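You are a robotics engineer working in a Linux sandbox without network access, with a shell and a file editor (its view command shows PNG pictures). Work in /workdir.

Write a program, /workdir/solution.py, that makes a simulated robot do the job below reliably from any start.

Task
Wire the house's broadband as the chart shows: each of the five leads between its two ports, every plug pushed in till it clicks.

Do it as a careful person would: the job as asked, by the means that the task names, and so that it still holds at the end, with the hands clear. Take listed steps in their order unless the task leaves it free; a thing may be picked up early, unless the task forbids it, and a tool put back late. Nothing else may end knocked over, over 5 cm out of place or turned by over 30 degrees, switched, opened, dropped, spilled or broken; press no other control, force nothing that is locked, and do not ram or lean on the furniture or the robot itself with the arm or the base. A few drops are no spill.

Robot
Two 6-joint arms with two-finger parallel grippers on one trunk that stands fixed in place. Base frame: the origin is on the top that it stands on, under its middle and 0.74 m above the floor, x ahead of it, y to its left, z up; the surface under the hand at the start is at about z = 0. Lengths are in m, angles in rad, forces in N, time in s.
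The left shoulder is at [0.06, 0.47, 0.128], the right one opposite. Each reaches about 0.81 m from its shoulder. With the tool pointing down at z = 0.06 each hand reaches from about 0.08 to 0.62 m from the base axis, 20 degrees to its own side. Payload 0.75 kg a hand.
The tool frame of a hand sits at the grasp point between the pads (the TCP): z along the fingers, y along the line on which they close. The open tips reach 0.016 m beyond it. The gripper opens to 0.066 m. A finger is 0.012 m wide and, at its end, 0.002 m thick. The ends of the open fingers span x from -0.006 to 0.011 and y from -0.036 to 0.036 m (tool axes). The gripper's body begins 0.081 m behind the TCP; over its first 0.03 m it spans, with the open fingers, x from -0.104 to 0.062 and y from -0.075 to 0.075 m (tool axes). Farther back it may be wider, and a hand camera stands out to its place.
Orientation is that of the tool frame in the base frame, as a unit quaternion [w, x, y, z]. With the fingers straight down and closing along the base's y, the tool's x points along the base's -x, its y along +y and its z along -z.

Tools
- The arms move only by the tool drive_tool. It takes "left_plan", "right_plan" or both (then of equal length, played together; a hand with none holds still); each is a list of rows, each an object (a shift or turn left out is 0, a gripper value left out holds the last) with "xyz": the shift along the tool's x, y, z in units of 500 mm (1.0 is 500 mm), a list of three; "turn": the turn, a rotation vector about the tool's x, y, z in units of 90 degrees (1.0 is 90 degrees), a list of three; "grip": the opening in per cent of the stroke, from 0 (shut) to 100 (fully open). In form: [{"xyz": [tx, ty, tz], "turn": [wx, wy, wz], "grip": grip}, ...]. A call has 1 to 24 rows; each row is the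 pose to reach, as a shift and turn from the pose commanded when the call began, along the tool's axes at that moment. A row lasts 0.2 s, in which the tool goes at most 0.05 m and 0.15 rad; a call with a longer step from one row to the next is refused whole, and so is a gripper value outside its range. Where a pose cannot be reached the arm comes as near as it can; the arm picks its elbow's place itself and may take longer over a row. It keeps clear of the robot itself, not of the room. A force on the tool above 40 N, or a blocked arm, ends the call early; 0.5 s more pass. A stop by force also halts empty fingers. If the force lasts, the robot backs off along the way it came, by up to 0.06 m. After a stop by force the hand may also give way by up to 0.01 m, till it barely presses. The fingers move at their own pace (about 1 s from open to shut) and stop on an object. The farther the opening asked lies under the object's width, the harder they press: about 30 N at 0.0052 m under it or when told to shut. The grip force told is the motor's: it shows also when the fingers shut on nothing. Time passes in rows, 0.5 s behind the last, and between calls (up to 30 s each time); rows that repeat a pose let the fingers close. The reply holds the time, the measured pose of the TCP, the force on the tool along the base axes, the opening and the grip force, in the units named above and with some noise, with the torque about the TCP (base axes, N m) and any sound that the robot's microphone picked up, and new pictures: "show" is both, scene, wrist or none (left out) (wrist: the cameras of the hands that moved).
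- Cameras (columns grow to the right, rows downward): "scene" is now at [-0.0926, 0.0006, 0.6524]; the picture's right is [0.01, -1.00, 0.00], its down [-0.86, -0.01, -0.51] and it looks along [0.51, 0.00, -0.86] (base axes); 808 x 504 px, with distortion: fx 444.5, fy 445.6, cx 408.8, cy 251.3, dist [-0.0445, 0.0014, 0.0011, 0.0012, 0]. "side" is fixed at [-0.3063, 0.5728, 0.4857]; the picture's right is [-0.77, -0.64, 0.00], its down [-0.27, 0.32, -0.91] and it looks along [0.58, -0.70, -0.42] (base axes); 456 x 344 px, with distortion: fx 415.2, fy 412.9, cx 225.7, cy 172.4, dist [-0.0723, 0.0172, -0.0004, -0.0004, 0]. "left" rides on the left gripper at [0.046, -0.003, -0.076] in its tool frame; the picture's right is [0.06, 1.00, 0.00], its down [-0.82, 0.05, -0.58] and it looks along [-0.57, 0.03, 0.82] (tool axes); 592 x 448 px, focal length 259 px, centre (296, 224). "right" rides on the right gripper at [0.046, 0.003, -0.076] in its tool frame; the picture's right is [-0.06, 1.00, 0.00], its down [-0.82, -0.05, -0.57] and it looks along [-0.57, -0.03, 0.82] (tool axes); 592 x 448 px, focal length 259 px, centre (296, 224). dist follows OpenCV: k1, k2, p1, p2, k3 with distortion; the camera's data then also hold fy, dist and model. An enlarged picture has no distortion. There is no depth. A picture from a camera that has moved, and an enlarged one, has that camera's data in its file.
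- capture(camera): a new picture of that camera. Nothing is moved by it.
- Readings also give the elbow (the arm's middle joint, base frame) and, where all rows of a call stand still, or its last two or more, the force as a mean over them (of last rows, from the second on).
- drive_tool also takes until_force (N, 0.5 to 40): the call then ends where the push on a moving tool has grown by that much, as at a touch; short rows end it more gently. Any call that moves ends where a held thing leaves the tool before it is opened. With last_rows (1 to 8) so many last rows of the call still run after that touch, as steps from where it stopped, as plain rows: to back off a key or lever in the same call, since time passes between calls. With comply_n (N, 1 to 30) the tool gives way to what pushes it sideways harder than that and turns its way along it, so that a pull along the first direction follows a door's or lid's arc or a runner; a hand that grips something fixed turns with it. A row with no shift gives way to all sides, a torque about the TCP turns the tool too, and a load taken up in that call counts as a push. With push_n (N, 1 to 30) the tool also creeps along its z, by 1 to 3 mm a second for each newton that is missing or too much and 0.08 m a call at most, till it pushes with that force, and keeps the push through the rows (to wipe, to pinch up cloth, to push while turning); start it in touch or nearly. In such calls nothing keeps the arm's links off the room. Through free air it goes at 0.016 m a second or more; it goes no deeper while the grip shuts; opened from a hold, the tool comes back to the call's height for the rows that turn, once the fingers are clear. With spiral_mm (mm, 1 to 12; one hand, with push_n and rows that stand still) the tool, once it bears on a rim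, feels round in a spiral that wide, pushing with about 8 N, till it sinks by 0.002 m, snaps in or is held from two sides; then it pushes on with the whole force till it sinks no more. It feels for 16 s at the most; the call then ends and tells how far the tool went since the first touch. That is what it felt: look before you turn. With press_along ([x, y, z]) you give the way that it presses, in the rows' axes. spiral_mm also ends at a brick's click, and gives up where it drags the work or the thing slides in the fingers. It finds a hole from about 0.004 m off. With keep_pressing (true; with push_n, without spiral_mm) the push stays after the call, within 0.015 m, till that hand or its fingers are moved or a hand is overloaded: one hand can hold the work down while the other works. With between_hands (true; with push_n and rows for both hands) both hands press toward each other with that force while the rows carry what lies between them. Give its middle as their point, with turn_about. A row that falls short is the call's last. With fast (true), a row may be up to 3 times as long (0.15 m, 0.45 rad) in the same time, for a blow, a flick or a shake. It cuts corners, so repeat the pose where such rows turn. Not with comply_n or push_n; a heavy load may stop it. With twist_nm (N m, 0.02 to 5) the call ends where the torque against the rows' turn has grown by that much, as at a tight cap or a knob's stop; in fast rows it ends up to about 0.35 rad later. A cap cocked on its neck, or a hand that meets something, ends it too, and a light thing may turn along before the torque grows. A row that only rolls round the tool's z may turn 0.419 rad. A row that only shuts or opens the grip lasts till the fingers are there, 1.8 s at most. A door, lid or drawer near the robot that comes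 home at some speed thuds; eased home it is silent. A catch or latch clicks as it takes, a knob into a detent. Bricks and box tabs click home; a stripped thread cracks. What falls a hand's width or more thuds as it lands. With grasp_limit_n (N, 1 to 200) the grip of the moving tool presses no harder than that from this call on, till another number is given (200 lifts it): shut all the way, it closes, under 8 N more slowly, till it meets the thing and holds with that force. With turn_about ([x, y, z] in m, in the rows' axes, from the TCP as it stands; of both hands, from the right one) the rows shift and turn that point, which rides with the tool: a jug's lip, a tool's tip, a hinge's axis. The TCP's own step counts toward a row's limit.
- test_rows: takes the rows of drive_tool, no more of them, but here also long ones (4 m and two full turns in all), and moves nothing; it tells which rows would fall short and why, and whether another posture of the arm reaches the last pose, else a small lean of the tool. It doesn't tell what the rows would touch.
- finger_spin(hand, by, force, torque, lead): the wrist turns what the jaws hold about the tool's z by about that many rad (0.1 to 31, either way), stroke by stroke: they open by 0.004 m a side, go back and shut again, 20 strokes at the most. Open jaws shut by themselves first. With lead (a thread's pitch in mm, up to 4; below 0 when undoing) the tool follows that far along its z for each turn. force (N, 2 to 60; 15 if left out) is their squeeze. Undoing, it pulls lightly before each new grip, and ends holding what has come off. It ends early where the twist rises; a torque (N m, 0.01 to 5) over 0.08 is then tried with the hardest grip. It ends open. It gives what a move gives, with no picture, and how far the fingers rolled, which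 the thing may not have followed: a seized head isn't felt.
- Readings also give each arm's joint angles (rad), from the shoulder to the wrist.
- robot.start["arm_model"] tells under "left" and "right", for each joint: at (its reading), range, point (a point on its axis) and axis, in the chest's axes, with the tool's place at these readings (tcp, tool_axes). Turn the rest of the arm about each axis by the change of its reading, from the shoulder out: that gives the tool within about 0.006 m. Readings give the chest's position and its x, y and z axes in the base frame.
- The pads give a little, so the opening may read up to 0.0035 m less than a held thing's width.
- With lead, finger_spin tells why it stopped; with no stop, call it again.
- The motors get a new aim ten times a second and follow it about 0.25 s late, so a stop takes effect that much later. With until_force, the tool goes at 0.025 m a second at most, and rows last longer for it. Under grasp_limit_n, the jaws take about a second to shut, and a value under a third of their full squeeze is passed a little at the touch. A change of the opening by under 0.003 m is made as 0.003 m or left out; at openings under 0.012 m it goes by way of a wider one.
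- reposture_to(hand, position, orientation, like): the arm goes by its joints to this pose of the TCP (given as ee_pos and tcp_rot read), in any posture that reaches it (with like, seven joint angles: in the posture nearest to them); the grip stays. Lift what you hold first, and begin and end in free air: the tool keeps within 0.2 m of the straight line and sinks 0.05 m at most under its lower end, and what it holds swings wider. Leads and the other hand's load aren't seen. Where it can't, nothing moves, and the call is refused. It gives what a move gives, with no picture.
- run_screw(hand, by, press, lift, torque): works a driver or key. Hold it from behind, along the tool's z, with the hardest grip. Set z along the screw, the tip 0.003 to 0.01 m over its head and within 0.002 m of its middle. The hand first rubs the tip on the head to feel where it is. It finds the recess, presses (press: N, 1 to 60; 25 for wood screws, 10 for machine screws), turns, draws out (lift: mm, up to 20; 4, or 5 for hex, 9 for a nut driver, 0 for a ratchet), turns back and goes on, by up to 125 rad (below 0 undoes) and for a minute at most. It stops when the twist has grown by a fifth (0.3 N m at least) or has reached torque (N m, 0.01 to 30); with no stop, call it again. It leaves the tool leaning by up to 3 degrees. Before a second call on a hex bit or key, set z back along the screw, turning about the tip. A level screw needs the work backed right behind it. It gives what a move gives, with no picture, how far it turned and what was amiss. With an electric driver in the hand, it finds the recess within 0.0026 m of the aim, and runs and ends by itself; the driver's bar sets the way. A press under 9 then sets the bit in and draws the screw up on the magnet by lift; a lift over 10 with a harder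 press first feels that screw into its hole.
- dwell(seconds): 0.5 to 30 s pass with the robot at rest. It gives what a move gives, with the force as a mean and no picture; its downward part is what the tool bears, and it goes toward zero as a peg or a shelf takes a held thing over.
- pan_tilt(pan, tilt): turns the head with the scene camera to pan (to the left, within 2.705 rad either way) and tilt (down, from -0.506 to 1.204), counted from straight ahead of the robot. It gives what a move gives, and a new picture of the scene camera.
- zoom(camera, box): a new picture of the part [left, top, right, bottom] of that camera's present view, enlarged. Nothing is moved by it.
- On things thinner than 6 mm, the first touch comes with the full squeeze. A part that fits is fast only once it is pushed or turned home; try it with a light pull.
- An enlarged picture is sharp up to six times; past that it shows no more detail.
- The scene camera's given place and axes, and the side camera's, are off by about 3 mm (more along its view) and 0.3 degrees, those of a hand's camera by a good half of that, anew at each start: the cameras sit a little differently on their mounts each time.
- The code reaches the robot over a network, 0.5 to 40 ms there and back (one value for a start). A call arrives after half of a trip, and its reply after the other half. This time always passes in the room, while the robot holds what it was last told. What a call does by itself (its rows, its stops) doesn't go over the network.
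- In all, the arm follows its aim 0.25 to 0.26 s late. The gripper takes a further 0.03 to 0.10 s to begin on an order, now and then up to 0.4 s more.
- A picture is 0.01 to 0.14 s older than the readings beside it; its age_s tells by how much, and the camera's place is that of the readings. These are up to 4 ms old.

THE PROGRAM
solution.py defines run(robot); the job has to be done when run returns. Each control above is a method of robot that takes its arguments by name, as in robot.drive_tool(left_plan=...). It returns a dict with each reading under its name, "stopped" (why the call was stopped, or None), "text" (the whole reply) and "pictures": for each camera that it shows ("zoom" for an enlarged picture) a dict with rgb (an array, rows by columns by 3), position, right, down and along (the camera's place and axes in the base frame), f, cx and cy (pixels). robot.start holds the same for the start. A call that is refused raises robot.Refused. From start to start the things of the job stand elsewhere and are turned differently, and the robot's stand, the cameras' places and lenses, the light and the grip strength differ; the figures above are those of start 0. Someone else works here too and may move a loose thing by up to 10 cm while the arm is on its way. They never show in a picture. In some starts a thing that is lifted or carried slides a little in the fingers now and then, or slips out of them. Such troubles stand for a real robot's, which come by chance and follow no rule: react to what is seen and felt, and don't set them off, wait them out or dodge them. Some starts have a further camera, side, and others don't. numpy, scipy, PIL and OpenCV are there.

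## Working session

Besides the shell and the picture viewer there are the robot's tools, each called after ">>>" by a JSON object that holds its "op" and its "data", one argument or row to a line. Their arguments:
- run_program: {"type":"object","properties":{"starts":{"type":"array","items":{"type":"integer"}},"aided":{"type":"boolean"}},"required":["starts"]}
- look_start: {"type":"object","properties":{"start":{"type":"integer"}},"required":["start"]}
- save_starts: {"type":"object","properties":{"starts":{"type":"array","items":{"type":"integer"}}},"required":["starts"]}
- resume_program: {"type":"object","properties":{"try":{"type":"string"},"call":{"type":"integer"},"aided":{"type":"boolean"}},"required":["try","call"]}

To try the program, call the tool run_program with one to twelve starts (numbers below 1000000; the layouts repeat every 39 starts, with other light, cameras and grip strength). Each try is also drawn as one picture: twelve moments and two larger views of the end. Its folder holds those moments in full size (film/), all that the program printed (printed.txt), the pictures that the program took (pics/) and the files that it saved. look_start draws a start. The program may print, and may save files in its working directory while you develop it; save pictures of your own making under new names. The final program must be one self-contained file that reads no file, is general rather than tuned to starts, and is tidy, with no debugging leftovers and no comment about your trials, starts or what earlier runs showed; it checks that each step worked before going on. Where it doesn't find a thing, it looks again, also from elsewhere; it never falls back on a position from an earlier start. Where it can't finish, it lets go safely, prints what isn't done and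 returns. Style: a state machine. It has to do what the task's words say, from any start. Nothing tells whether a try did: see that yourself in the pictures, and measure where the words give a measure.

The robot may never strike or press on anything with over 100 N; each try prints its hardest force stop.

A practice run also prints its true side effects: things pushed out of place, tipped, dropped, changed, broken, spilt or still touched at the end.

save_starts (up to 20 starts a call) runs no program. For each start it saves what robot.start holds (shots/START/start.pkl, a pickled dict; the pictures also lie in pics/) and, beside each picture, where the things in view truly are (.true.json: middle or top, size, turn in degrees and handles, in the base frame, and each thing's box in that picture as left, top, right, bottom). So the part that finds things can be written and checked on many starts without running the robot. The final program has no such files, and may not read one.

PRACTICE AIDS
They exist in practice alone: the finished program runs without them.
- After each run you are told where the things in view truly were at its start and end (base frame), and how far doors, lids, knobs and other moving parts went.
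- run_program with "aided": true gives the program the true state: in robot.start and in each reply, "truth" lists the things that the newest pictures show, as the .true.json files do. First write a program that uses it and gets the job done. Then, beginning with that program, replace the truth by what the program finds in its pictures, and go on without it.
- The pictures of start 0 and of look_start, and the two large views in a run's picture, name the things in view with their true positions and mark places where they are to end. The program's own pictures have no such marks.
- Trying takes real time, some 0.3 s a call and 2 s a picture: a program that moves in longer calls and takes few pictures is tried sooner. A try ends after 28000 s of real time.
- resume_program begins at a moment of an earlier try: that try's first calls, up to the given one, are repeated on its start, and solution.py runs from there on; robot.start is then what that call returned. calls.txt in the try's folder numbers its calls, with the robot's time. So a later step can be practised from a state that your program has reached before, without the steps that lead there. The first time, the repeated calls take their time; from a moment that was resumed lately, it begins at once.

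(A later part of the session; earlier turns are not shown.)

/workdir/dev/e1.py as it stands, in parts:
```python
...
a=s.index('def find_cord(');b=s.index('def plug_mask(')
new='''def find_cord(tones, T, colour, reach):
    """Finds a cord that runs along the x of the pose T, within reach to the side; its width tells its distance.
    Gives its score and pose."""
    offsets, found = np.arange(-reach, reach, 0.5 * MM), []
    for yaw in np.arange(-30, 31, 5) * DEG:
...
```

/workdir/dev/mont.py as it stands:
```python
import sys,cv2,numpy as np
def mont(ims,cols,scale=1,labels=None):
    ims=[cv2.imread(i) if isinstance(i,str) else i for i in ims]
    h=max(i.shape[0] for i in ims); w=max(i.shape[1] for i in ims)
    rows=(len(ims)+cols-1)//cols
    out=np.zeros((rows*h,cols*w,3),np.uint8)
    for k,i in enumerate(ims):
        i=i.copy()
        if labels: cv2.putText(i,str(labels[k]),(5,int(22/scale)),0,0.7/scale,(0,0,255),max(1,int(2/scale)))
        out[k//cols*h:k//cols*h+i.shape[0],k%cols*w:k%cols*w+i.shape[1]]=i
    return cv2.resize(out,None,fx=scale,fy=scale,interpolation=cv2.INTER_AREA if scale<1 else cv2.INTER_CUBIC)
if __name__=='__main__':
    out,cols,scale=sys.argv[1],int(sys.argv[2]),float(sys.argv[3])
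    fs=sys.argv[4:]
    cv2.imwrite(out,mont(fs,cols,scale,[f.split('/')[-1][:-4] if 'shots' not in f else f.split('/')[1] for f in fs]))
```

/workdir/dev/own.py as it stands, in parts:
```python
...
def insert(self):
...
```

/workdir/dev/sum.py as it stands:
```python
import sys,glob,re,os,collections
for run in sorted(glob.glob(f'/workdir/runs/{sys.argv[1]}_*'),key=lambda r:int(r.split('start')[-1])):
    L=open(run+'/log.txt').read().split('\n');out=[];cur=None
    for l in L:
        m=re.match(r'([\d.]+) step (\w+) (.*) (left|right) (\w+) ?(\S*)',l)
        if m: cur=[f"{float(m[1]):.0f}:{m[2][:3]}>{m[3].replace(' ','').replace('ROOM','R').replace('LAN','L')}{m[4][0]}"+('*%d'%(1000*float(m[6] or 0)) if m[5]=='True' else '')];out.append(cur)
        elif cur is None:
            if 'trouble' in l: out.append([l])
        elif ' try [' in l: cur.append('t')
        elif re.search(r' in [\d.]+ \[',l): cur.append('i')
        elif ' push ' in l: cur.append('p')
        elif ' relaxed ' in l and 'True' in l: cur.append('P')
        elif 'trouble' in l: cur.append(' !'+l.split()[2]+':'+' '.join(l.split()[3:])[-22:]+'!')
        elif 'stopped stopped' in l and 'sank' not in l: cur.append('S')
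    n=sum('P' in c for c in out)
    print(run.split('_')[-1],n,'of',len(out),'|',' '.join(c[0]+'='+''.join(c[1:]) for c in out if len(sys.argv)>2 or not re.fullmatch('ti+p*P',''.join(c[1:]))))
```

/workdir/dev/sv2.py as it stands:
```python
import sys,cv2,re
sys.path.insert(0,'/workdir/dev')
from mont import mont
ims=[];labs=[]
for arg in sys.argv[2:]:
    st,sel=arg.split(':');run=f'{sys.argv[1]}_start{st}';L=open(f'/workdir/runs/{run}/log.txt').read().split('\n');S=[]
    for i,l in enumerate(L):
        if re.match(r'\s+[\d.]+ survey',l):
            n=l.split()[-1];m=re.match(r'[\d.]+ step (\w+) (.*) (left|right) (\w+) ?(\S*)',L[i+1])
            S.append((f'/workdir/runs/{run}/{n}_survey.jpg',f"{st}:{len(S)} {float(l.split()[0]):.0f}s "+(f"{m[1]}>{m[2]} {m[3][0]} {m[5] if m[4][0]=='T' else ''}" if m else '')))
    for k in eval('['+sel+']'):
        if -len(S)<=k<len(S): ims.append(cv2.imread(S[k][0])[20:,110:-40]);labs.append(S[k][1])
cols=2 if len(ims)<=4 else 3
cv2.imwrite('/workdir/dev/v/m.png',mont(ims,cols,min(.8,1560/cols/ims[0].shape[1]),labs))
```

>>> {"op": "run_program", "data": {
  "starts": [16,17,18,19,20,21,22,23,24,25,26]
}}

```text
start 16: the program ran to its end; ended at 560 s after 334 calls; force stops 0; side effects: none; picture: runs/050_start16/film.png
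truly, at the start (base frame, m): grey lead middle [0.312, 0.275, 0.003]; grey plug middle [0.423, 0.342, 0.006], turned -75.0 degrees; grey plug middle [0.441, 0.272, 0.006], turned -75.0 degrees; blue lead middle [0.239, -0.18, 0.003]; blue plug middle [0.364, -0.148, 0.006], turned -92.0 degrees; blue plug middle [0.362, -0.22, 0.006], turned -92.0 degrees; green lead middle [0.252, 0.04, 0.003]; green plug middle [0.348, 0.127, 0.006], turned -64.0 degrees; green plug middle [0.379, 0.062, 0.006], turned -64.0 degrees; yellow lead middle [0.214, -0.291, 0.003]; yellow plug middle [0.342, -0.313, 0.006], turned -116.0 degrees; yellow plug middle [0.311, -0.378, 0.006], turned -116.0 degrees; red lead middle [0.26, -0.075, 0.003]; red plug middle [0.386, -0.045, 0.006], turned -92.0 degrees; red plug middle [0.383, -0.117, 0.006], turned -92.0 degrees; wiring chart middle [0.635, -0.04, 0.173], turned -91.0 degrees
truly, at the end (base frame, m): grey lead middle [0.303, 0.133, 0.028]; grey plug middle [0.424, 0.185, 0.054], turned -90.0 degrees; grey plug middle [0.424, 0.084, 0.054], turned -91.0 degrees; blue lead middle [0.305, -0.097, 0.025]; blue plug middle [0.423, -0.03, 0.054], turned -90.0 degrees; blue plug middle [0.424, -0.162, 0.054], turned -90.0 degrees; green lead middle [0.315, -0.083, 0.032]; green plug middle [0.424, 0.038, 0.054], turned -89.0 degrees; green plug middle [0.424, -0.203, 0.054], turned -92.0 degrees; yellow lead middle [0.308, -0.154, 0.03]; yellow plug middle [0.424, -0.064, 0.054], turned -89.0 degrees; yellow plug middle [0.424, -0.246, 0.054], turned -90.0 degrees; red lead middle [0.324, -0.142, 0.033]; red plug middle [0.424, 0.004, 0.054], turned -89.0 degrees; red plug middle [0.424, -0.287, 0.054], turned -92.0 degrees

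start 17: the program ran to its end; ended at 666 s after 386 calls; force stops 0; side effects: none; picture: runs/050_start17/film.png
truly, at the start (base frame, m): grey lead middle [0.326, 0.361, 0.003]; grey plug middle [0.451, 0.395, 0.006], turned -91.0 degrees; grey plug middle [0.45, 0.323, 0.006], turned -91.0 degrees; blue lead middle [0.227, -0.135, 0.003]; blue plug middle [0.35, -0.108, 0.006], turned -92.0 degrees; blue plug middle [0.352, -0.178, 0.006], turned -97.0 degrees; green lead middle [0.217, 0.194, 0.003]; green plug middle [0.346, 0.205, 0.006], turned -101.0 degrees; green plug middle [0.332, 0.134, 0.006], turned -102.0 degrees; yellow lead middle [0.246, -0.328, 0.003]; yellow plug middle [0.366, -0.278, 0.006], turned -83.0 degrees; yellow plug middle [0.374, -0.349, 0.006], turned -83.0 degrees; red lead middle [0.193, -0.018, 0.003]; red plug middle [0.331, 0.006, 0.006], turned -89.0 degrees; red plug middle [0.303, -0.056, 0.006], turned -88.0 degrees; wiring chart middle [0.642, 0.052, 0.173], turned -91.0 degrees
truly, at the end (base frame, m): grey lead middle [0.303, 0.184, 0.028]; grey plug middle [0.424, 0.235, 0.054], turned -91.0 degrees; grey plug middle [0.423, 0.134, 0.054], turned -91.0 degrees; blue lead middle [0.306, -0.046, 0.026]; blue plug middle [0.424, 0.02, 0.054], turned -89.0 degrees; blue plug middle [0.424, -0.112, 0.054], turned -90.0 degrees; green lead middle [0.315, -0.033, 0.034]; green plug middle [0.424, 0.088, 0.054], turned -90.0 degrees; green plug middle [0.424, -0.154, 0.054], turned -90.0 degrees; yellow lead middle [0.308, -0.104, 0.029]; yellow plug middle [0.424, -0.014, 0.054], turned -90.0 degrees; yellow plug middle [0.423, -0.196, 0.054], turned -91.0 degrees; red lead middle [0.325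, -0.093, 0.032]; red plug middle [0.424, 0.054, 0.054], turned -88.0 degrees; red plug middle [0.424, -0.238, 0.054], turned -91.0 degrees

start 18: the program ran to its end; ended at 824 s after 480 calls; force stops 0; side effects: none; picture: runs/050_start18/film.png
truly, at the start (base frame, m): grey lead middle [0.15, 0.274, 0.004]; grey plug middle [0.285, 0.302, 0.006], turned -90.0 degrees; grey plug middle [0.262, 0.233, 0.006], turned -90.0 degrees; blue lead middle [0.099, -0.131, 0.003]; blue plug middle [0.225, -0.103, 0.006], turned -94.0 degrees; blue plug middle [0.22, -0.175, 0.006], turned -94.0 degrees; green lead middle [0.117, 0.195, 0.004]; green plug middle [0.233, 0.147, 0.006], turned -129.0 degrees; green plug middle [0.197, 0.093, 0.006], turned -126.0 degrees; yellow lead middle [0.143, -0.277, 0.003]; yellow plug middle [0.271, -0.256, 0.006], turned -97.0 degrees; yellow plug middle [0.262, -0.328, 0.006], turned -97.0 degrees; red lead middle [0.147, -0.032, 0.003]; red plug middle [0.258, 0.036, 0.006], turned -75.0 degrees; red plug middle [0.277, -0.034, 0.006], turned -75.0 degrees; wiring chart middle [0.548, -0.036, 0.173], turned -90.0 degrees
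truly, at the end (base frame, m): grey lead middle [0.204, 0.188, 0.029]; grey plug middle [0.323, 0.235, 0.054], turned -91.0 degrees; grey plug middle [0.324, 0.134, 0.054], turned -90.0 degrees; blue lead middle [0.212, -0.072, 0.022]; blue plug middle [0.324, 0.02, 0.054], turned -89.0 degrees; blue plug middle [0.324, -0.112, 0.054], turned -90.0 degrees; green lead middle [0.215, -0.033, 0.032]; green plug middle [0.324, 0.088, 0.054], turned -91.0 degrees; green plug middle [0.324, -0.154, 0.054], turned -91.0 degrees; yellow lead middle [0.208, -0.105, 0.03]; yellow plug middle [0.324, -0.014, 0.054], turned -90.0 degrees; yellow plug middle [0.324, -0.196, 0.054], turned -90.0 degrees; red lead middle [0.227, -0.091, 0.029]; red plug middle [0.324, 0.054, 0.054], turned -90.0 degrees; red plug middle [0.324, -0.238, 0.054], turned -91.0 degrees
descend: the fingers did not get down beside the lead
descend: the fingers did not get down beside the lead
descend: the fingers did not get down beside the lead
descend: the fingers did not get down beside the lead

start 19: the program ran to its end; ended at 580 s after 334 calls; force stops 0; side effects: none; picture: runs/050_start19/film.png
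truly, at the start (base frame, m): grey lead middle [0.328, 0.411, 0.003]; grey plug middle [0.456, 0.422, 0.006], turned -101.0 degrees; grey plug middle [0.442, 0.352, 0.006], turned -101.0 degrees; blue lead middle [0.269, -0.063, 0.003]; blue plug middle [0.398, -0.047, 0.006], turned -99.0 degrees; blue plug middle [0.386, -0.118, 0.006], turned -99.0 degrees; green lead middle [0.263, 0.268, 0.003]; green plug middle [0.393, 0.27, 0.006], turned -106.0 degrees; green plug middle [0.373, 0.2, 0.006], turned -106.0 degrees; yellow lead middle [0.223, -0.273, 0.003]; yellow plug middle [0.334, -0.207, 0.006], turned -75.0 degrees; yellow plug middle [0.353, -0.276, 0.006], turned -75.0 degrees; red lead middle [0.272, 0.063, 0.003]; red plug middle [0.401, 0.071, 0.006], turned -102.0 degrees; red plug middle [0.386, 0.001, 0.006], turned -102.0 degrees; wiring chart middle [0.698, 0.059, 0.173], turned -91.0 degrees
truly, at the end (base frame, m): grey lead middle [0.354, 0.234, 0.029]; grey plug middle [0.474, 0.285, 0.054], turned -90.0 degrees; grey plug middle [0.474, 0.184, 0.054], turned -90.0 degrees; blue lead middle [0.355, 0.007, 0.026]; blue plug middle [0.474, 0.07, 0.054], turned -90.0 degrees; blue plug middle [0.474, -0.062, 0.054], turned -91.0 degrees; green lead middle [0.364, 0.016, 0.034]; green plug middle [0.474, 0.138, 0.054], turned -90.0 degrees; green plug middle [0.475, -0.104, 0.054], turned -90.0 degrees; yellow lead middle [0.358, -0.056, 0.03]; yellow plug middle [0.473, 0.036, 0.054], turned -89.0 degrees; yellow plug middle [0.475, -0.146, 0.054], turned -90.0 degrees; red lead middle [0.375, -0.043, 0.034]; red plug middle [0.474, 0.104, 0.054], turned -89.0 degrees; red plug middle [0.474, -0.188, 0.054], turned -91.0 degrees

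start 20: the program ran to its end; ended at 598 s after 349 calls; force stops 0; side effects: none; picture: runs/050_start20/film.png
truly, at the start (base frame, m): grey lead middle [0.273, 0.423, 0.003]; grey plug middle [0.402, 0.436, 0.006], turned -101.0 degrees; grey plug middle [0.389, 0.365, 0.006], turned -101.0 degrees; blue lead middle [0.175, -0.01, 0.003]; blue plug middle [0.302, -0.038, 0.006], turned -118.0 degrees; blue plug middle [0.268, -0.101, 0.006], turned -118.0 degrees; green lead middle [0.259, 0.316, 0.003]; green plug middle [0.388, 0.302, 0.006], turned -113.0 degrees; green plug middle [0.36, 0.235, 0.006], turned -113.0 degrees; yellow lead middle [0.23, -0.153, 0.003]; yellow plug middle [0.359, -0.163, 0.006], turned -110.0 degrees; yellow plug middle [0.334, -0.231, 0.006], turned -111.0 degrees; red lead middle [0.227, 0.166, 0.003]; red plug middle [0.354, 0.191, 0.006], turned -95.0 degrees; red plug middle [0.347, 0.119, 0.006], turned -95.0 degrees; wiring chart middle [0.646, 0.0, 0.173], turned -88.0 degrees
truly, at the end (base frame, m): grey lead middle [0.304, 0.235, 0.029]; grey plug middle [0.424, 0.285, 0.054], turned -90.0 degrees; grey plug middle [0.423, 0.184, 0.054], turned -90.0 degrees; blue lead middle [0.305, 0.001, 0.027]; blue plug middle [0.424, 0.07, 0.054], turned -89.0 degrees; blue plug middle [0.424, -0.062, 0.054], turned -90.0 degrees; green lead middle [0.314, 0.017, 0.034]; green plug middle [0.424, 0.138, 0.054], turned -90.0 degrees; green plug middle [0.424, -0.104, 0.054], turned -91.0 degrees; yellow lead middle [0.308, -0.056, 0.029]; yellow plug middle [0.424, 0.036, 0.054], turned -90.0 degrees; yellow plug middle [0.424, -0.146, 0.054], turned -90.0 degrees; red lead middle [0.327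, -0.042, 0.028]; red plug middle [0.423, 0.104, 0.054], turned -90.0 degrees; red plug middle [0.424, -0.188, 0.054], turned -90.0 degrees

start 21: the program ran to its end; ended at 1200 s after 694 calls; force stops 1, the hardest at 46 N; side effects: none; picture: runs/050_start21/film.png
truly, at the start (base frame, m): grey lead middle [0.285, 0.267, 0.003]; grey plug middle [0.376, 0.359, 0.006], turned -61.0 degrees; grey plug middle [0.411, 0.297, 0.006], turned -61.0 degrees; blue lead middle [0.235, -0.154, 0.003]; blue plug middle [0.36, -0.123, 0.006], turned -92.0 degrees; blue plug middle [0.357, -0.195, 0.006], turned -92.0 degrees; green lead middle [0.266, 0.118, 0.004]; green plug middle [0.386, 0.172, 0.006], turned -81.0 degrees; green plug middle [0.392, 0.102, 0.007], turned -79.0 degrees; yellow lead middle [0.226, -0.282, 0.003]; yellow plug middle [0.354, -0.261, 0.006], turned -97.0 degrees; yellow plug middle [0.345, -0.333, 0.006], turned -97.0 degrees; red lead middle [0.314, 0.022, 0.004]; red plug middle [0.44, -0.007, 0.006], turned -119.0 degrees; red plug middle [0.406, -0.07, 0.006], turned -120.0 degrees; wiring chart middle [0.696, 0.006, 0.173], turned -91.0 degrees
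truly, at the end (base frame, m): grey lead middle [0.354, 0.187, 0.028]; grey plug middle [0.474, 0.235, 0.054], turned -90.0 degrees; grey plug middle [0.474, 0.134, 0.054], turned -90.0 degrees; blue lead middle [0.264, -0.154, 0.011]; blue plug middle [0.221, -0.058, 0.009], turned 18.0 degrees; blue plug middle [0.215, -0.293, 0.007], turned 9.0 degrees; green lead middle [0.298, 0.0, 0.009]; green plug middle [0.287, 0.133, 0.008], turned -179.0 degrees; green plug middle [0.329, 0.054, 0.007], turned 108.0 degrees; yellow lead middle [0.358, -0.105, 0.03]; yellow plug middle [0.474, -0.014, 0.054], turned -89.0 degrees; yellow plug middle [0.474, -0.196, 0.054], turned -91.0 degrees; red lead middle [0.378, -0.093, 0.025]; red plug middle [0.473, 0.053, 0.054], turned -88.0 degrees; red plug middle [0.473, -0.238, 0.054], turned -91.0 degrees
lift: the plug has slid too far in the fingers
lift: the plug does not show in the fingers as it should
lift: the plug does not show in the fingers as it should
lift: the plug does not show in the fingers as it should
descend: the green lead is not where it was seen
lift: the plug does not show in the fingers as it should
lift: the right arm stopped in row 8 (right hand): the force on the tool passed its limit at 46 N (the readings are from after the stop); the commanded pose is now the measured one
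lift: the plug does not show in the fingers as it should
lift: the plug does not show in the fingers as it should
lift: the plug does not show in the fingers as it should
lift: the plug does not show in the fingers as it should
lift: the plug does not show in the fingers as it should
lift: the plug does not show in the fingers as it should
lift: the plug does not show in the fingers as it should
descend: the fingers did not get down beside the lead
descend: the fingers did not get down beside the lead
descend: the fingers did not get down beside the lead
descend: the fingers did not get down beside the lead
grasp: the fingers did not close on the lead alone
lift: the plug does not show in the fingers as it should
survey: too many tries
Not done: the blue lead is not in ROOM 1.
Not done: the blue lead is not in LAN 3.
Not done: the green lead is not in LAN 1.
Not done: the green lead is not in ROOM 2.

start 22: the program ran to its end; ended at 720 s after 436 calls; force stops 3, the hardest at 42 N; side effects: none; picture: runs/050_start22/film.png
truly, at the start (base frame, m): grey lead middle [0.19, 0.191, 0.003]; grey plug middle [0.312, 0.233, 0.006], turned -87.0 degrees; grey plug middle [0.315, 0.161, 0.006], turned -87.0 degrees; blue lead middle [0.177, -0.288, 0.006]; blue plug middle [0.289, -0.225, 0.006], turned -82.0 degrees; blue plug middle [0.302, -0.296, 0.006], turned -81.0 degrees; green lead middle [0.188, 0.001, 0.003]; green plug middle [0.306, 0.055, 0.006], turned -82.0 degrees; green plug middle [0.316, -0.017, 0.006], turned -82.0 degrees; yellow lead middle [0.099, -0.222, 0.004]; yellow plug middle [0.225, -0.245, 0.007], turned -118.0 degrees; yellow plug middle [0.195, -0.311, 0.006], turned -117.0 degrees; red lead middle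 [0.159, -0.157, 0.004]; red plug middle [0.272, -0.094, 0.006], turned -77.0 degrees; red plug middle [0.289, -0.163, 0.006], turned -76.0 degrees; wiring chart middle [0.591, -0.126, 0.173], turned -92.0 degrees
truly, at the end (base frame, m): grey lead middle [0.254, 0.083, 0.029]; grey plug middle [0.374, 0.135, 0.054], turned -90.0 degrees; grey plug middle [0.374, 0.034, 0.054], turned -90.0 degrees; blue lead middle [0.275, -0.189, 0.032]; blue plug middle [0.374, -0.08, 0.054], turned -89.0 degrees; blue plug middle [0.374, -0.212, 0.054], turned -89.0 degrees; green lead middle [0.266, -0.133, 0.029]; green plug middle [0.374, -0.012, 0.054], turned -90.0 degrees; green plug middle [0.374, -0.254, 0.054], turned -91.0 degrees; yellow lead middle [0.277, -0.205, 0.035]; yellow plug middle [0.374, -0.296, 0.054], turned -91.0 degrees; yellow plug middle [0.374, -0.114, 0.054], turned -89.0 degrees; red lead middle [0.275, -0.191, 0.031]; red plug middle [0.374, -0.046, 0.054], turned -89.0 degrees; red plug middle [0.374, -0.337, 0.054], turned -92.0 degrees
descend: the right arm stopped in row 4 (right hand): the force on the tool passed its limit at 42 N (the readings are from after the stop); the commanded pose is now the measured one
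descend: the right arm stopped in row 4 (right hand): the force on the tool passed its limit at 41 N (the readings are from after the stop); the commanded pose is now the measured one
lift: the plug does not show in the fingers as it should
descend: the right arm stopped in row 5 (right hand): the force on the tool passed its limit at 42 N (the readings are from after the stop); the commanded pose is now the measured one

start 23: the program ran to its end; ended at 572 s after 342 calls; force stops 0; side effects: none; picture: runs/050_start23/film.png
truly, at the start (base frame, m): grey lead middle [0.203, 0.266, 0.003]; grey plug middle [0.33, 0.238, 0.006], turned -119.0 degrees; grey plug middle [0.295, 0.175, 0.006], turned -119.0 degrees; blue lead middle [0.311, -0.171, 0.003]; blue plug middle [0.434, -0.131, 0.006], turned -88.0 degrees; blue plug middle [0.436, -0.203, 0.006], turned -88.0 degrees; green lead middle [0.265, 0.137, 0.003]; green plug middle [0.393, 0.099, 0.006], turned -128.0 degrees; green plug middle [0.348, 0.042, 0.006], turned -128.0 degrees; yellow lead middle [0.269, -0.392, 0.003]; yellow plug middle [0.342, -0.285, 0.006], turned -50.0 degrees; yellow plug middle [0.388, -0.34, 0.006], turned -50.0 degrees; red lead middle [0.298, 0.011, 0.003]; red plug middle [0.427, -0.012, 0.006], turned -118.0 degrees; red plug middle [0.393, -0.076, 0.006], turned -118.0 degrees; wiring chart middle [0.686, -0.039, 0.173], turned -89.0 degrees
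truly, at the end (base frame, m): grey lead middle [0.353, 0.132, 0.029]; grey plug middle [0.474, 0.185, 0.054], turned -90.0 degrees; grey plug middle [0.473, 0.084, 0.054], turned -90.0 degrees; blue lead middle [0.356, -0.1, 0.026]; blue plug middle [0.474, -0.03, 0.054], turned -90.0 degrees; blue plug middle [0.474, -0.162, 0.054], turned -90.0 degrees; green lead middle [0.365, -0.088, 0.034]; green plug middle [0.474, 0.038, 0.054], turned -90.0 degrees; green plug middle [0.474, -0.204, 0.054], turned -90.0 degrees; yellow lead middle [0.357, -0.157, 0.03]; yellow plug middle [0.473, -0.064, 0.054], turned -89.0 degrees; yellow plug middle [0.474, -0.246, 0.054], turned -90.0 degrees; red lead middle [0.374, -0.145, 0.033]; red plug middle [0.474, 0.003, 0.054], turned -88.0 degrees; red plug middle [0.474, -0.288, 0.054], turned -91.0 degrees

start 24: the program ran to its end; ended at 1304 s after 693 calls; force stops 0; side effects: none; picture: runs/050_start24/film.png
truly, at the start (base frame, m): grey lead middle [0.082, 0.285, 0.003]; grey plug middle [0.202, 0.334, 0.006], turned -84.0 degrees; grey plug middle [0.209, 0.262, 0.006], turned -84.0 degrees; blue lead middle [0.121, -0.118, 0.004]; blue plug middle [0.225, -0.047, 0.006], turned -76.0 degrees; blue plug middle [0.255, -0.114, 0.006], turned -71.0 degrees; green lead middle [0.06, 0.111, 0.004]; green plug middle [0.179, 0.152, 0.006], turned -91.0 degrees; green plug middle [0.19, 0.065, 0.006], turned -96.0 degrees; yellow lead middle [0.081, -0.184, 0.004]; yellow plug middle [0.207, -0.209, 0.007], turned -117.0 degrees; yellow plug middle [0.174, -0.275, 0.006], turned -118.0 degrees; red lead middle [0.146, 0.163, 0.003]; red plug middle [0.279, 0.168, 0.006], turned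 -104.0 degrees; red plug middle [0.254, 0.1, 0.006], turned -101.0 degrees; wiring chart middle [0.535, 0.029, 0.173], turned -89.0 degrees
truly, at the end (base frame, m): grey lead middle [0.204, 0.233, 0.029]; grey plug middle [0.324, 0.285, 0.054], turned -90.0 degrees; grey plug middle [0.324, 0.184, 0.054], turned -90.0 degrees; blue lead middle [0.213, 0.003, 0.021]; blue plug middle [0.324, 0.07, 0.054], turned -89.0 degrees; blue plug middle [0.324, -0.062, 0.054], turned -91.0 degrees; green lead middle [0.216, 0.014, 0.027]; green plug middle [0.324, 0.137, 0.054], turned -88.0 degrees; green plug middle [0.324, -0.103, 0.054], turned -92.0 degrees; yellow lead middle [0.105, -0.146, 0.024]; yellow plug middle [0.152, -0.095, 0.015], turned -55.0 degrees; yellow plug middle [0.031, -0.278, 0.01], turned 110.0 degrees; red lead middle [0.225, -0.045, 0.032]; red plug middle [0.324, 0.104, 0.054], turned -88.0 degrees; red plug middle [0.324, -0.187, 0.054], turned -92.0 degrees
descend: the yellow lead is not where it was seen
lift: the plug does not show in the fingers as it should
descend: the fingers did not get down beside the lead
descend: the fingers did not get down beside the lead
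lift: the plug does not show in the fingers as it should
lift: the plug does not show in the fingers as it should
lift: the plug does not show in the fingers as it should
lift: the plug does not show in the fingers as it should
grasp: the fingers did not close on the lead alone
grasp: the fingers did not close on the lead alone
lay_down: the left arm does not reach that far
grasp: the fingers did not close on the lead alone
descend: the yellow lead is not where it was seen
descend: the yellow lead is not where it was seen
hover: the yellow lead is not where it was seen
hover: the yellow lead is not where it was seen
survey: too many tries
Not done: the yellow lead is not in LAN 4.
Not done: the yellow lead is not in ROOM 3.

start 25: the program ran to its end; ended at 518 s after 311 calls; force stops 0; side effects: none; picture: runs/050_start25/film.png
truly, at the start (base frame, m): grey lead middle [0.085, 0.241, 0.003]; grey plug middle [0.211, 0.272, 0.006], turned -92.0 degrees; grey plug middle [0.208, 0.2, 0.006], turned -92.0 degrees; blue lead middle [0.176, -0.164, 0.003]; blue plug middle [0.269, -0.08, 0.006], turned -58.0 degrees; blue plug middle [0.307, -0.141, 0.006], turned -58.0 degrees; green lead middle [0.188, 0.103, 0.003]; green plug middle [0.3, 0.153, 0.006], turned -74.0 degrees; green plug middle [0.32, 0.084, 0.006], turned -74.0 degrees; yellow lead middle [0.072, -0.27, 0.003]; yellow plug middle [0.189, -0.215, 0.006], turned -81.0 degrees; yellow plug middle [0.2, -0.286, 0.006], turned -81.0 degrees; red lead middle [0.15, -0.018, 0.003]; red plug middle [0.253, 0.061, 0.006], turned -69.0 degrees; red plug middle [0.279, -0.006, 0.006], turned -69.0 degrees; wiring chart middle [0.588, -0.009, 0.173], turned -88.0 degrees
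truly, at the end (base frame, m): grey lead middle [0.254, 0.183, 0.028]; grey plug middle [0.374, 0.235, 0.054], turned -90.0 degrees; grey plug middle [0.374, 0.134, 0.054], turned -90.0 degrees; blue lead middle [0.256, -0.038, 0.026]; blue plug middle [0.374, 0.02, 0.054], turned -89.0 degrees; blue plug middle [0.374, -0.112, 0.054], turned -90.0 degrees; green lead middle [0.264, -0.025, 0.034]; green plug middle [0.374, 0.088, 0.054], turned -90.0 degrees; green plug middle [0.373, -0.154, 0.054], turned -91.0 degrees; yellow lead middle [0.258, -0.104, 0.029]; yellow plug middle [0.374, -0.014, 0.054], turned -90.0 degrees; yellow plug middle [0.373, -0.196, 0.054], turned -91.0 degrees; red lead middle [0.275, -0.093, 0.034]; red plug middle [0.374, 0.054, 0.054], turned -89.0 degrees; red plug middle [0.374, -0.238, 0.054], turned -91.0 degrees

start 26: the program ran to its end; ended at 1196 s after 684 calls; force stops 0; side effects: none; picture: runs/050_start26/film.png
truly, at the start (base frame, m): grey lead middle [0.247, 0.274, 0.003]; grey plug middle [0.359, 0.339, 0.006], turned -76.0 degrees; grey plug middle [0.376, 0.269, 0.006], turned -76.0 degrees; blue lead middle [0.274, -0.176, 0.004]; blue plug middle [0.368, -0.09, 0.006], turned -64.0 degrees; blue plug middle [0.403, -0.152, 0.006], turned -66.0 degrees; green lead middle [0.191, 0.104, 0.003]; green plug middle [0.297, 0.178, 0.006], turned -71.0 degrees; green plug middle [0.32, 0.11, 0.006], turned -71.0 degrees; yellow lead middle [0.188, -0.213, 0.003]; yellow plug middle [0.33, -0.236, 0.007], turned -120.0 degrees; yellow plug middle [0.221, -0.357, 0.006], turned -154.0 degrees; red lead middle [0.27, -0.006, 0.003]; red plug middle [0.392, 0.036, 0.006], turned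 -87.0 degrees; red plug middle [0.396, -0.036, 0.006], turned -87.0 degrees; wiring chart middle [0.646, -0.074, 0.173], turned -90.0 degrees
truly, at the end (base frame, m): grey lead middle [0.304, 0.182, 0.028]; grey plug middle [0.424, 0.235, 0.054], turned -90.0 degrees; grey plug middle [0.424, 0.134, 0.054], turned -90.0 degrees; blue lead middle [0.311, -0.05, 0.021]; blue plug middle [0.424, 0.02, 0.054], turned -90.0 degrees; blue plug middle [0.424, -0.112, 0.054], turned -89.0 degrees; green lead middle [0.315, -0.035, 0.03]; green plug middle [0.424, 0.087, 0.054], turned -88.0 degrees; green plug middle [0.424, -0.154, 0.054], turned -91.0 degrees; yellow lead middle [0.278, -0.149, 0.025]; yellow plug middle [0.331, -0.113, 0.01], turned -120.0 degrees; yellow plug middle [0.423, -0.195, 0.054], turned -92.0 degrees; red lead middle [0.324, -0.092, 0.031]; red plug middle [0.423, 0.053, 0.054], turned -88.0 degrees; red plug middle [0.424, -0.237, 0.054], turned -92.0 degrees
descend: the fingers did not get down beside the lead
descend: the yellow lead is not where it was seen
grasp: the fingers did not close on the lead alone
grasp: the fingers did not close on the lead alone
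grasp: the fingers did not close on the lead alone
survey: the yellow plug has come out of ROOM 3
grasp: the fingers did not close on the lead alone
grasp: the fingers did not close on the lead alone
grasp: the fingers did not close on the lead alone
grasp: the fingers did not close on the lead alone
descend: the fingers did not get down beside the lead
survey: too many tries
Not done: the yellow lead is not in LAN 4.
```

```bash
cd /workdir; python3 dev/sum.py 050 | sed -E 's/ !lift:e fingers as it should!/!show/g; s/ !descend:t down beside the lead!/!down/g; s/ !grasp:lose on the lead alone!/!grasp/g; s/ !(hover|descend): not where it was seen!/!\1seen/g' | cut -c1-1100; python3 dev/sv2.py 050 21:0,1,2,3,4,5,6,7,8,9,10,11
```

```text
start16 10 of 11 | 26:gre>WANl*45=
start17 10 of 13 | 26:red>R4r=ttiiiipppP 338:gre>R2l*0= 432:gre>L1l=ttiiipppP 495:gre>WANl*45= 582:gre>LINEl*45=
start18 10 of 18 | 174:red>L2l=!down 209:red>L2l*45= 249:red>L2l=ttiiiipppP 405:gre>R2l*0= 496:gre>L1l*55= 539:gre>L1l=!down 570:gre>L1l*75= 610:gre>L1l=!down 641:gre>L1l=!down
start19 10 of 11 | 337:gre>R2l*0=
start20 10 of 12 | 228:red>R4l*45= 362:gre>R2l*0=
start21 6 of 30 | 26:red>R4r= !lift:too far in the fingers! 110:red>L2r*95= 300:blu>L3r=!show 340:gre>R2r=!show 382:gre>L1r*0= 417:gre>L1l=!show 458:gre>R2r=!descendseen 582:blu>L3r=!show 619:gre>R2r*45=S !lift:e from after the stop)! 659:gre>L1l=!show 696:gre>R2r=!show 736:gre>R2r=!show 774:gre>R2r=!show 810:gre>R2r=!show 846:gre>R2r=!show 881:gre>L1l=!show 920:blu>L3r=!down 952:blu>R1r=!down 987:gre>R2r=!down 1020:blu>L3r*45= 1054:blu>L3r=!down 1092:blu>L3r*45= 1131:blu>R1r=!grasp 1161:blu>L3r=!show !survey:too many tries!
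start22 10 of 16 | 180:blu>R1r*55=S !descend:e from after the stop)! 205:blu>R1r*75=S !descend:e from after the stop)! 230:blu>R1r*95= 267:blu>R1r*145= 308:blu>R1r=!show 594:yel>L4r=S !descend:e from after the stop)!
start23 10 of 11 | 78:red>L2r=tiiiitiiippP 339:gre>R2l*0=
start24 8 of 30 | 122:yel>L4l=!descendseen 147:red>R4l*0= 232:red>L2l=tiiiitiiippP 339:gre>LINEl=tiiiitiiiippP 400:gre>L1l*45= 433:gre>R2r=!show 577:yel>L4l=!down 607:yel>L4l=!down 638:yel>L4l*45= 676:yel>R3r=!show 710:yel>R3r=!show 744:yel>L4r=!show 807:yel>R3r=!show 849:yel>L4r=!grasp 880:yel>L4r*45=!grasp 915:yel>L4l*95= !lay_down:oes not reach that far! 981:yel>L4r*45=!grasp 1030:yel>L4l=!descendseen 1058:yel>L4l=!descendseen 1100:yel>L4l*55= 1162:yel>R3r*115= 1211:yel>R3l*0= 1261:yel>R3l*0=!hoverseen 1282:yel>R3l*0=!hoverseen !survey:too many tries!
start25 10 of 10 | 
start26 10 of 30 | 185:blu>R1r*45= 268:yel>L4r=!down 556:yel>L4r=!descendseen 580:yel>L4r*105= 616:yel>L4r=!grasp 644:yel>L4r*115= 679:yel>L4r*105= 712:yel>L4r*45=!grasp 741:yel>L4r*65=!grasp 769:yel>L4r*85= 808:yel>L4r*45=!grasp 837:yel>R3r*45=!grasp 865:yel>R3r*65= 903:yel>R3r*45= 984:yel>L4r*115= 1025:yel>L4r*115=!grasp 1055:yel>L4r*85= 1091:yel>L4r*105= 1131:yel>L4r*145=!grasp 1162:yel>L4r=!down !survey:too many tries!
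```

View /workdir/dev/v/m.png

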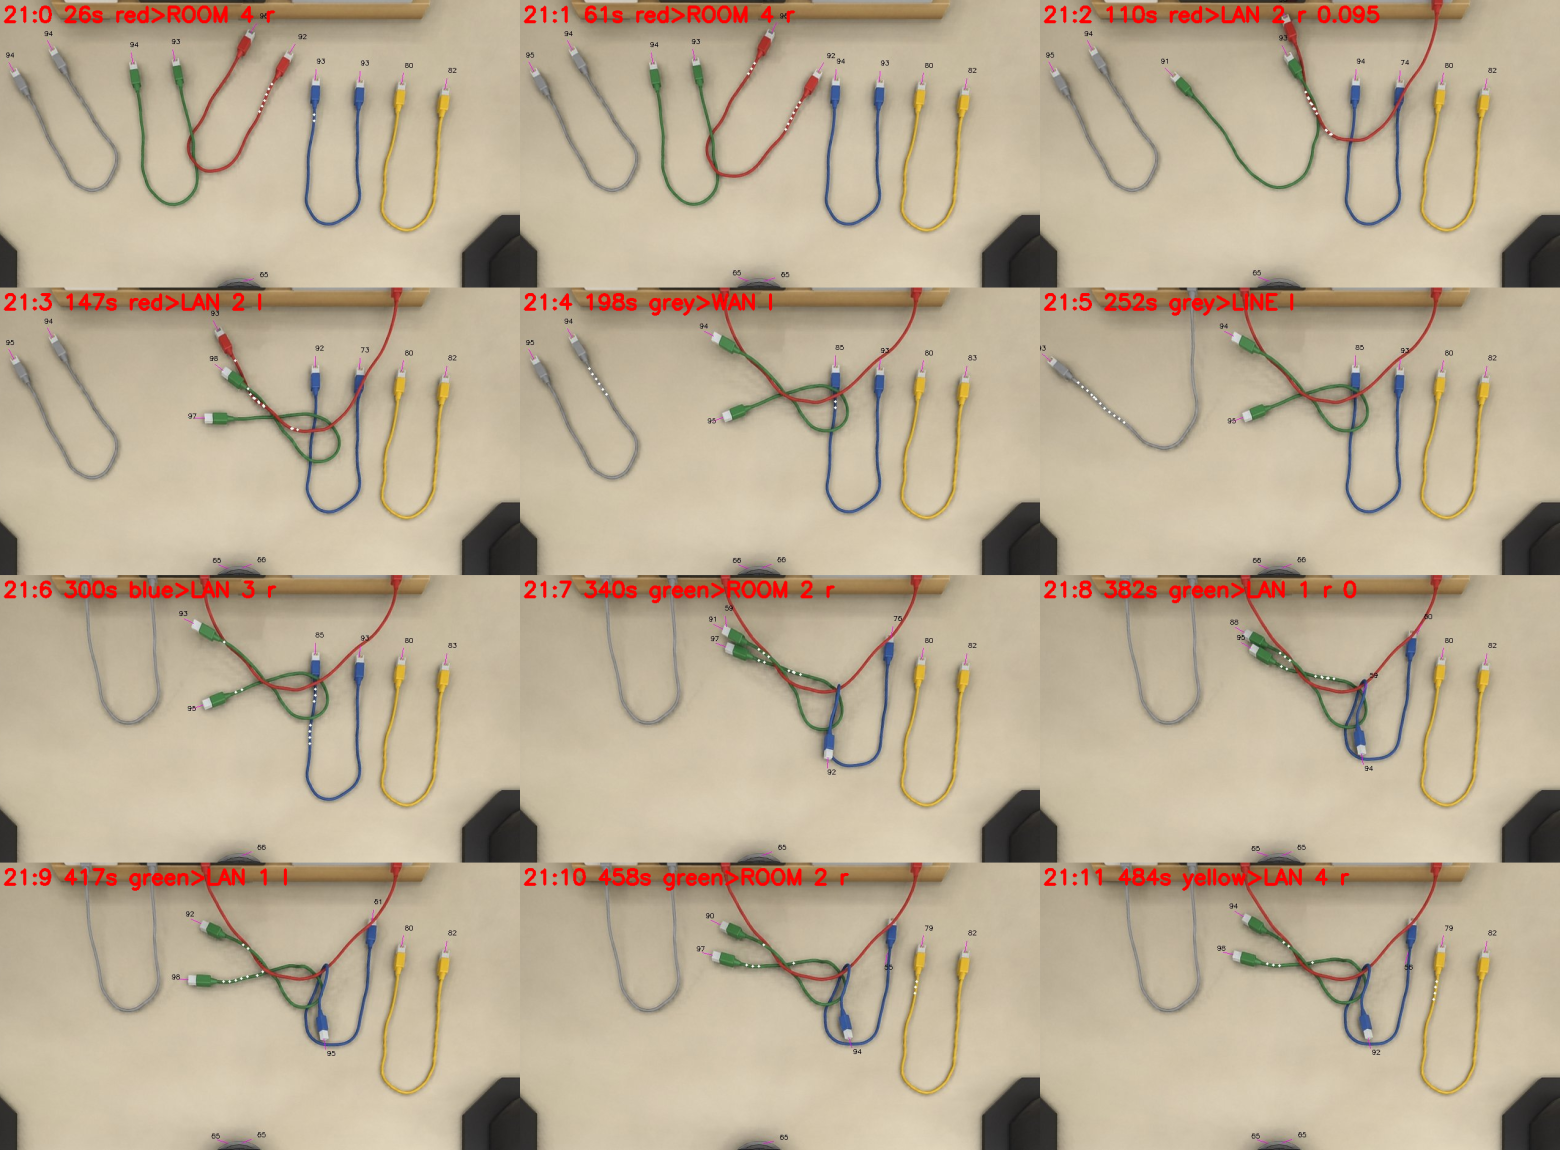

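```bash
cd /workdir && python3 dev/sv2.py 050 24:0,1,2,3,11,14 26:0,1,3,5,6,12
```

```text
(no output)
```

View /workdir/dev/v/m.png

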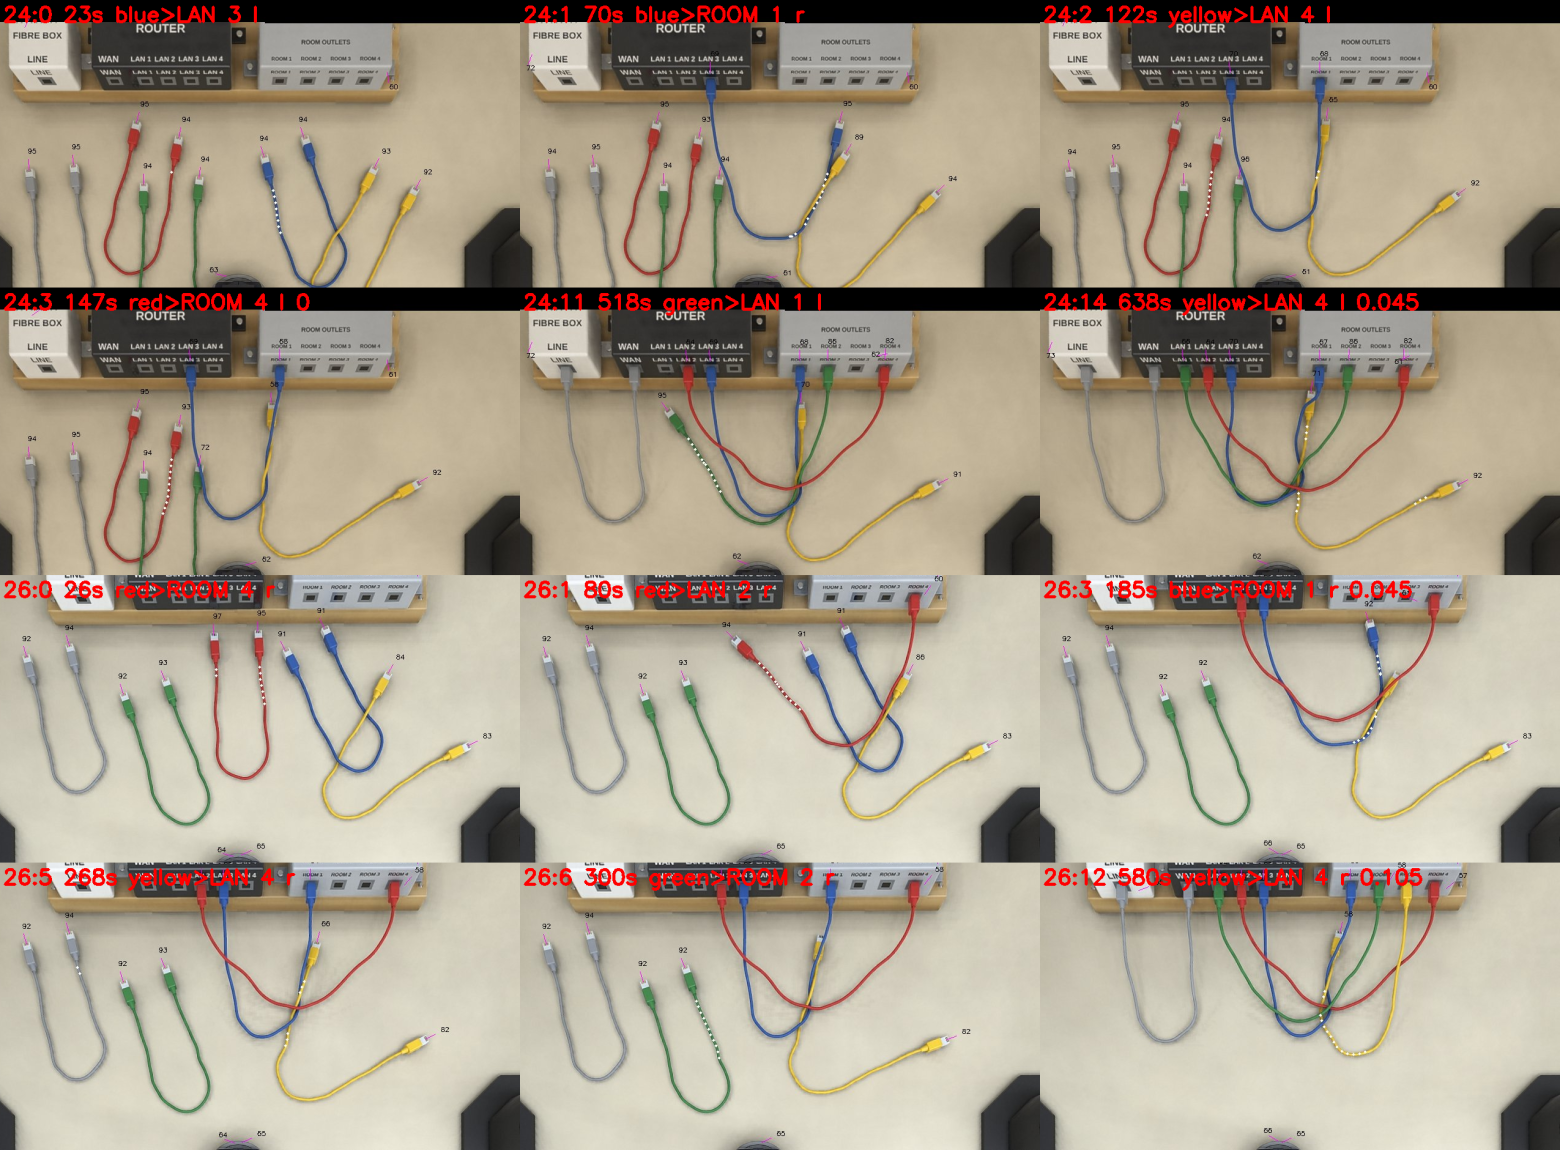

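```bash
cd /workdir && cat dev/mont.py; cat > dev/hp.py <<'EOF'
# hand pictures of a run between times: hp.py RUN_startS t0 t1 [...]
import sys,cv2,re,glob
sys.path.insert(0,'/workdir/dev')
from mont import mont
ims=[];labs=[];a=sys.argv[1:]
for run,t0,t1 in zip(a[::3],a[1::3],a[2::3]):
    for l in open(f'/workdir/runs/{run}/log.txt'):
        m=re.match(r'\s+([\d.]+) (plug|cord|held|sight) .* (s\d+)\s*$',l)
        if m and float(t0)<=float(m[1])<=float(t1):
            ims.append(cv2.imread(f'/workdir/runs/{run}/{m[3]}_{m[2]}.jpg'));labs.append(run.split('start')[1]+' '+' '.join(l.split()[:4]))
cv2.imwrite('/workdir/dev/v/m.png',mont(ims,4 if len(ims)>6 else 3,.6,labs))
EOF
python3 dev/hp.py 050_start21 26 60 050_start21 300 380 050_start24 122 147; awk '$1>=300 && $1<=340' runs/050_start21/log.txt | grep -v " go " | cut -c1-140
```

```text
import sys,cv2,numpy as np
def mont(ims,cols,scale=1,labels=None):
    ims=[cv2.imread(i) if isinstance(i,str) else i for i in ims]
    h=max(i.shape[0] for i in ims); w=max(i.shape[1] for i in ims)
    rows=(len(ims)+cols-1)//cols
    out=np.zeros((rows*h,cols*w,3),np.uint8)
    for k,i in enumerate(ims):
        i=i.copy()
        if labels: cv2.putText(i,str(labels[k]),(5,int(22/scale)),0,0.7/scale,(0,0,255),max(1,int(2/scale)))
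        out[k//cols*h:k//cols*h+i.shape[0],k%cols*w:k%cols*w+i.shape[1]]=i
    return cv2.resize(out,None,fx=scale,fy=scale,interpolation=cv2.INTER_AREA if scale<1 else cv2.INTER_CUBIC)
if __name__=='__main__':
    out,cols,scale=sys.argv[1],int(sys.argv[2]),float(sys.argv[3])
    fs=sys.argv[4:]
    cv2.imwrite(out,mont(fs,cols,scale,[f.split('/')[-1][:-4] if 'shots' not in f else f.split('/')[1] for f in fs]))
   307.9 plug 0.798 True 0.83 [-6.9 -0.7 -4.2 0.2 1.9 -0.0] s045
307.9 state descend 
   312.3 plug 0.715 True 0.813 [2.4 -0.3 -0.4 -0.2 2.1 -0.3] s046
   315.2 down [-0.9 -0.6 0.9 0.0 0.0 0.0] [ 0.9  5.1 -1.5] 
   320.1 down [-0.6 2.2 2.5 0.0 0.0 0.0] [ 0.4  4.  10.4] 
320.1 state grasp 
   321.4 width 0.0132 
321.4 state lift 
   324.6 held False 0.345 [1.6 -0.2 -3.3 -0.0 -0.4 -0.3] s047
324.6 trouble lift the plug does not show in the fingers as it should 
324.6 state recover 
326.5 state lay_down 
   326.5 lay [ 0.23 -0.12  0.02] 0.082 
331.7 state let_go 
332.6 state withdraw 
```

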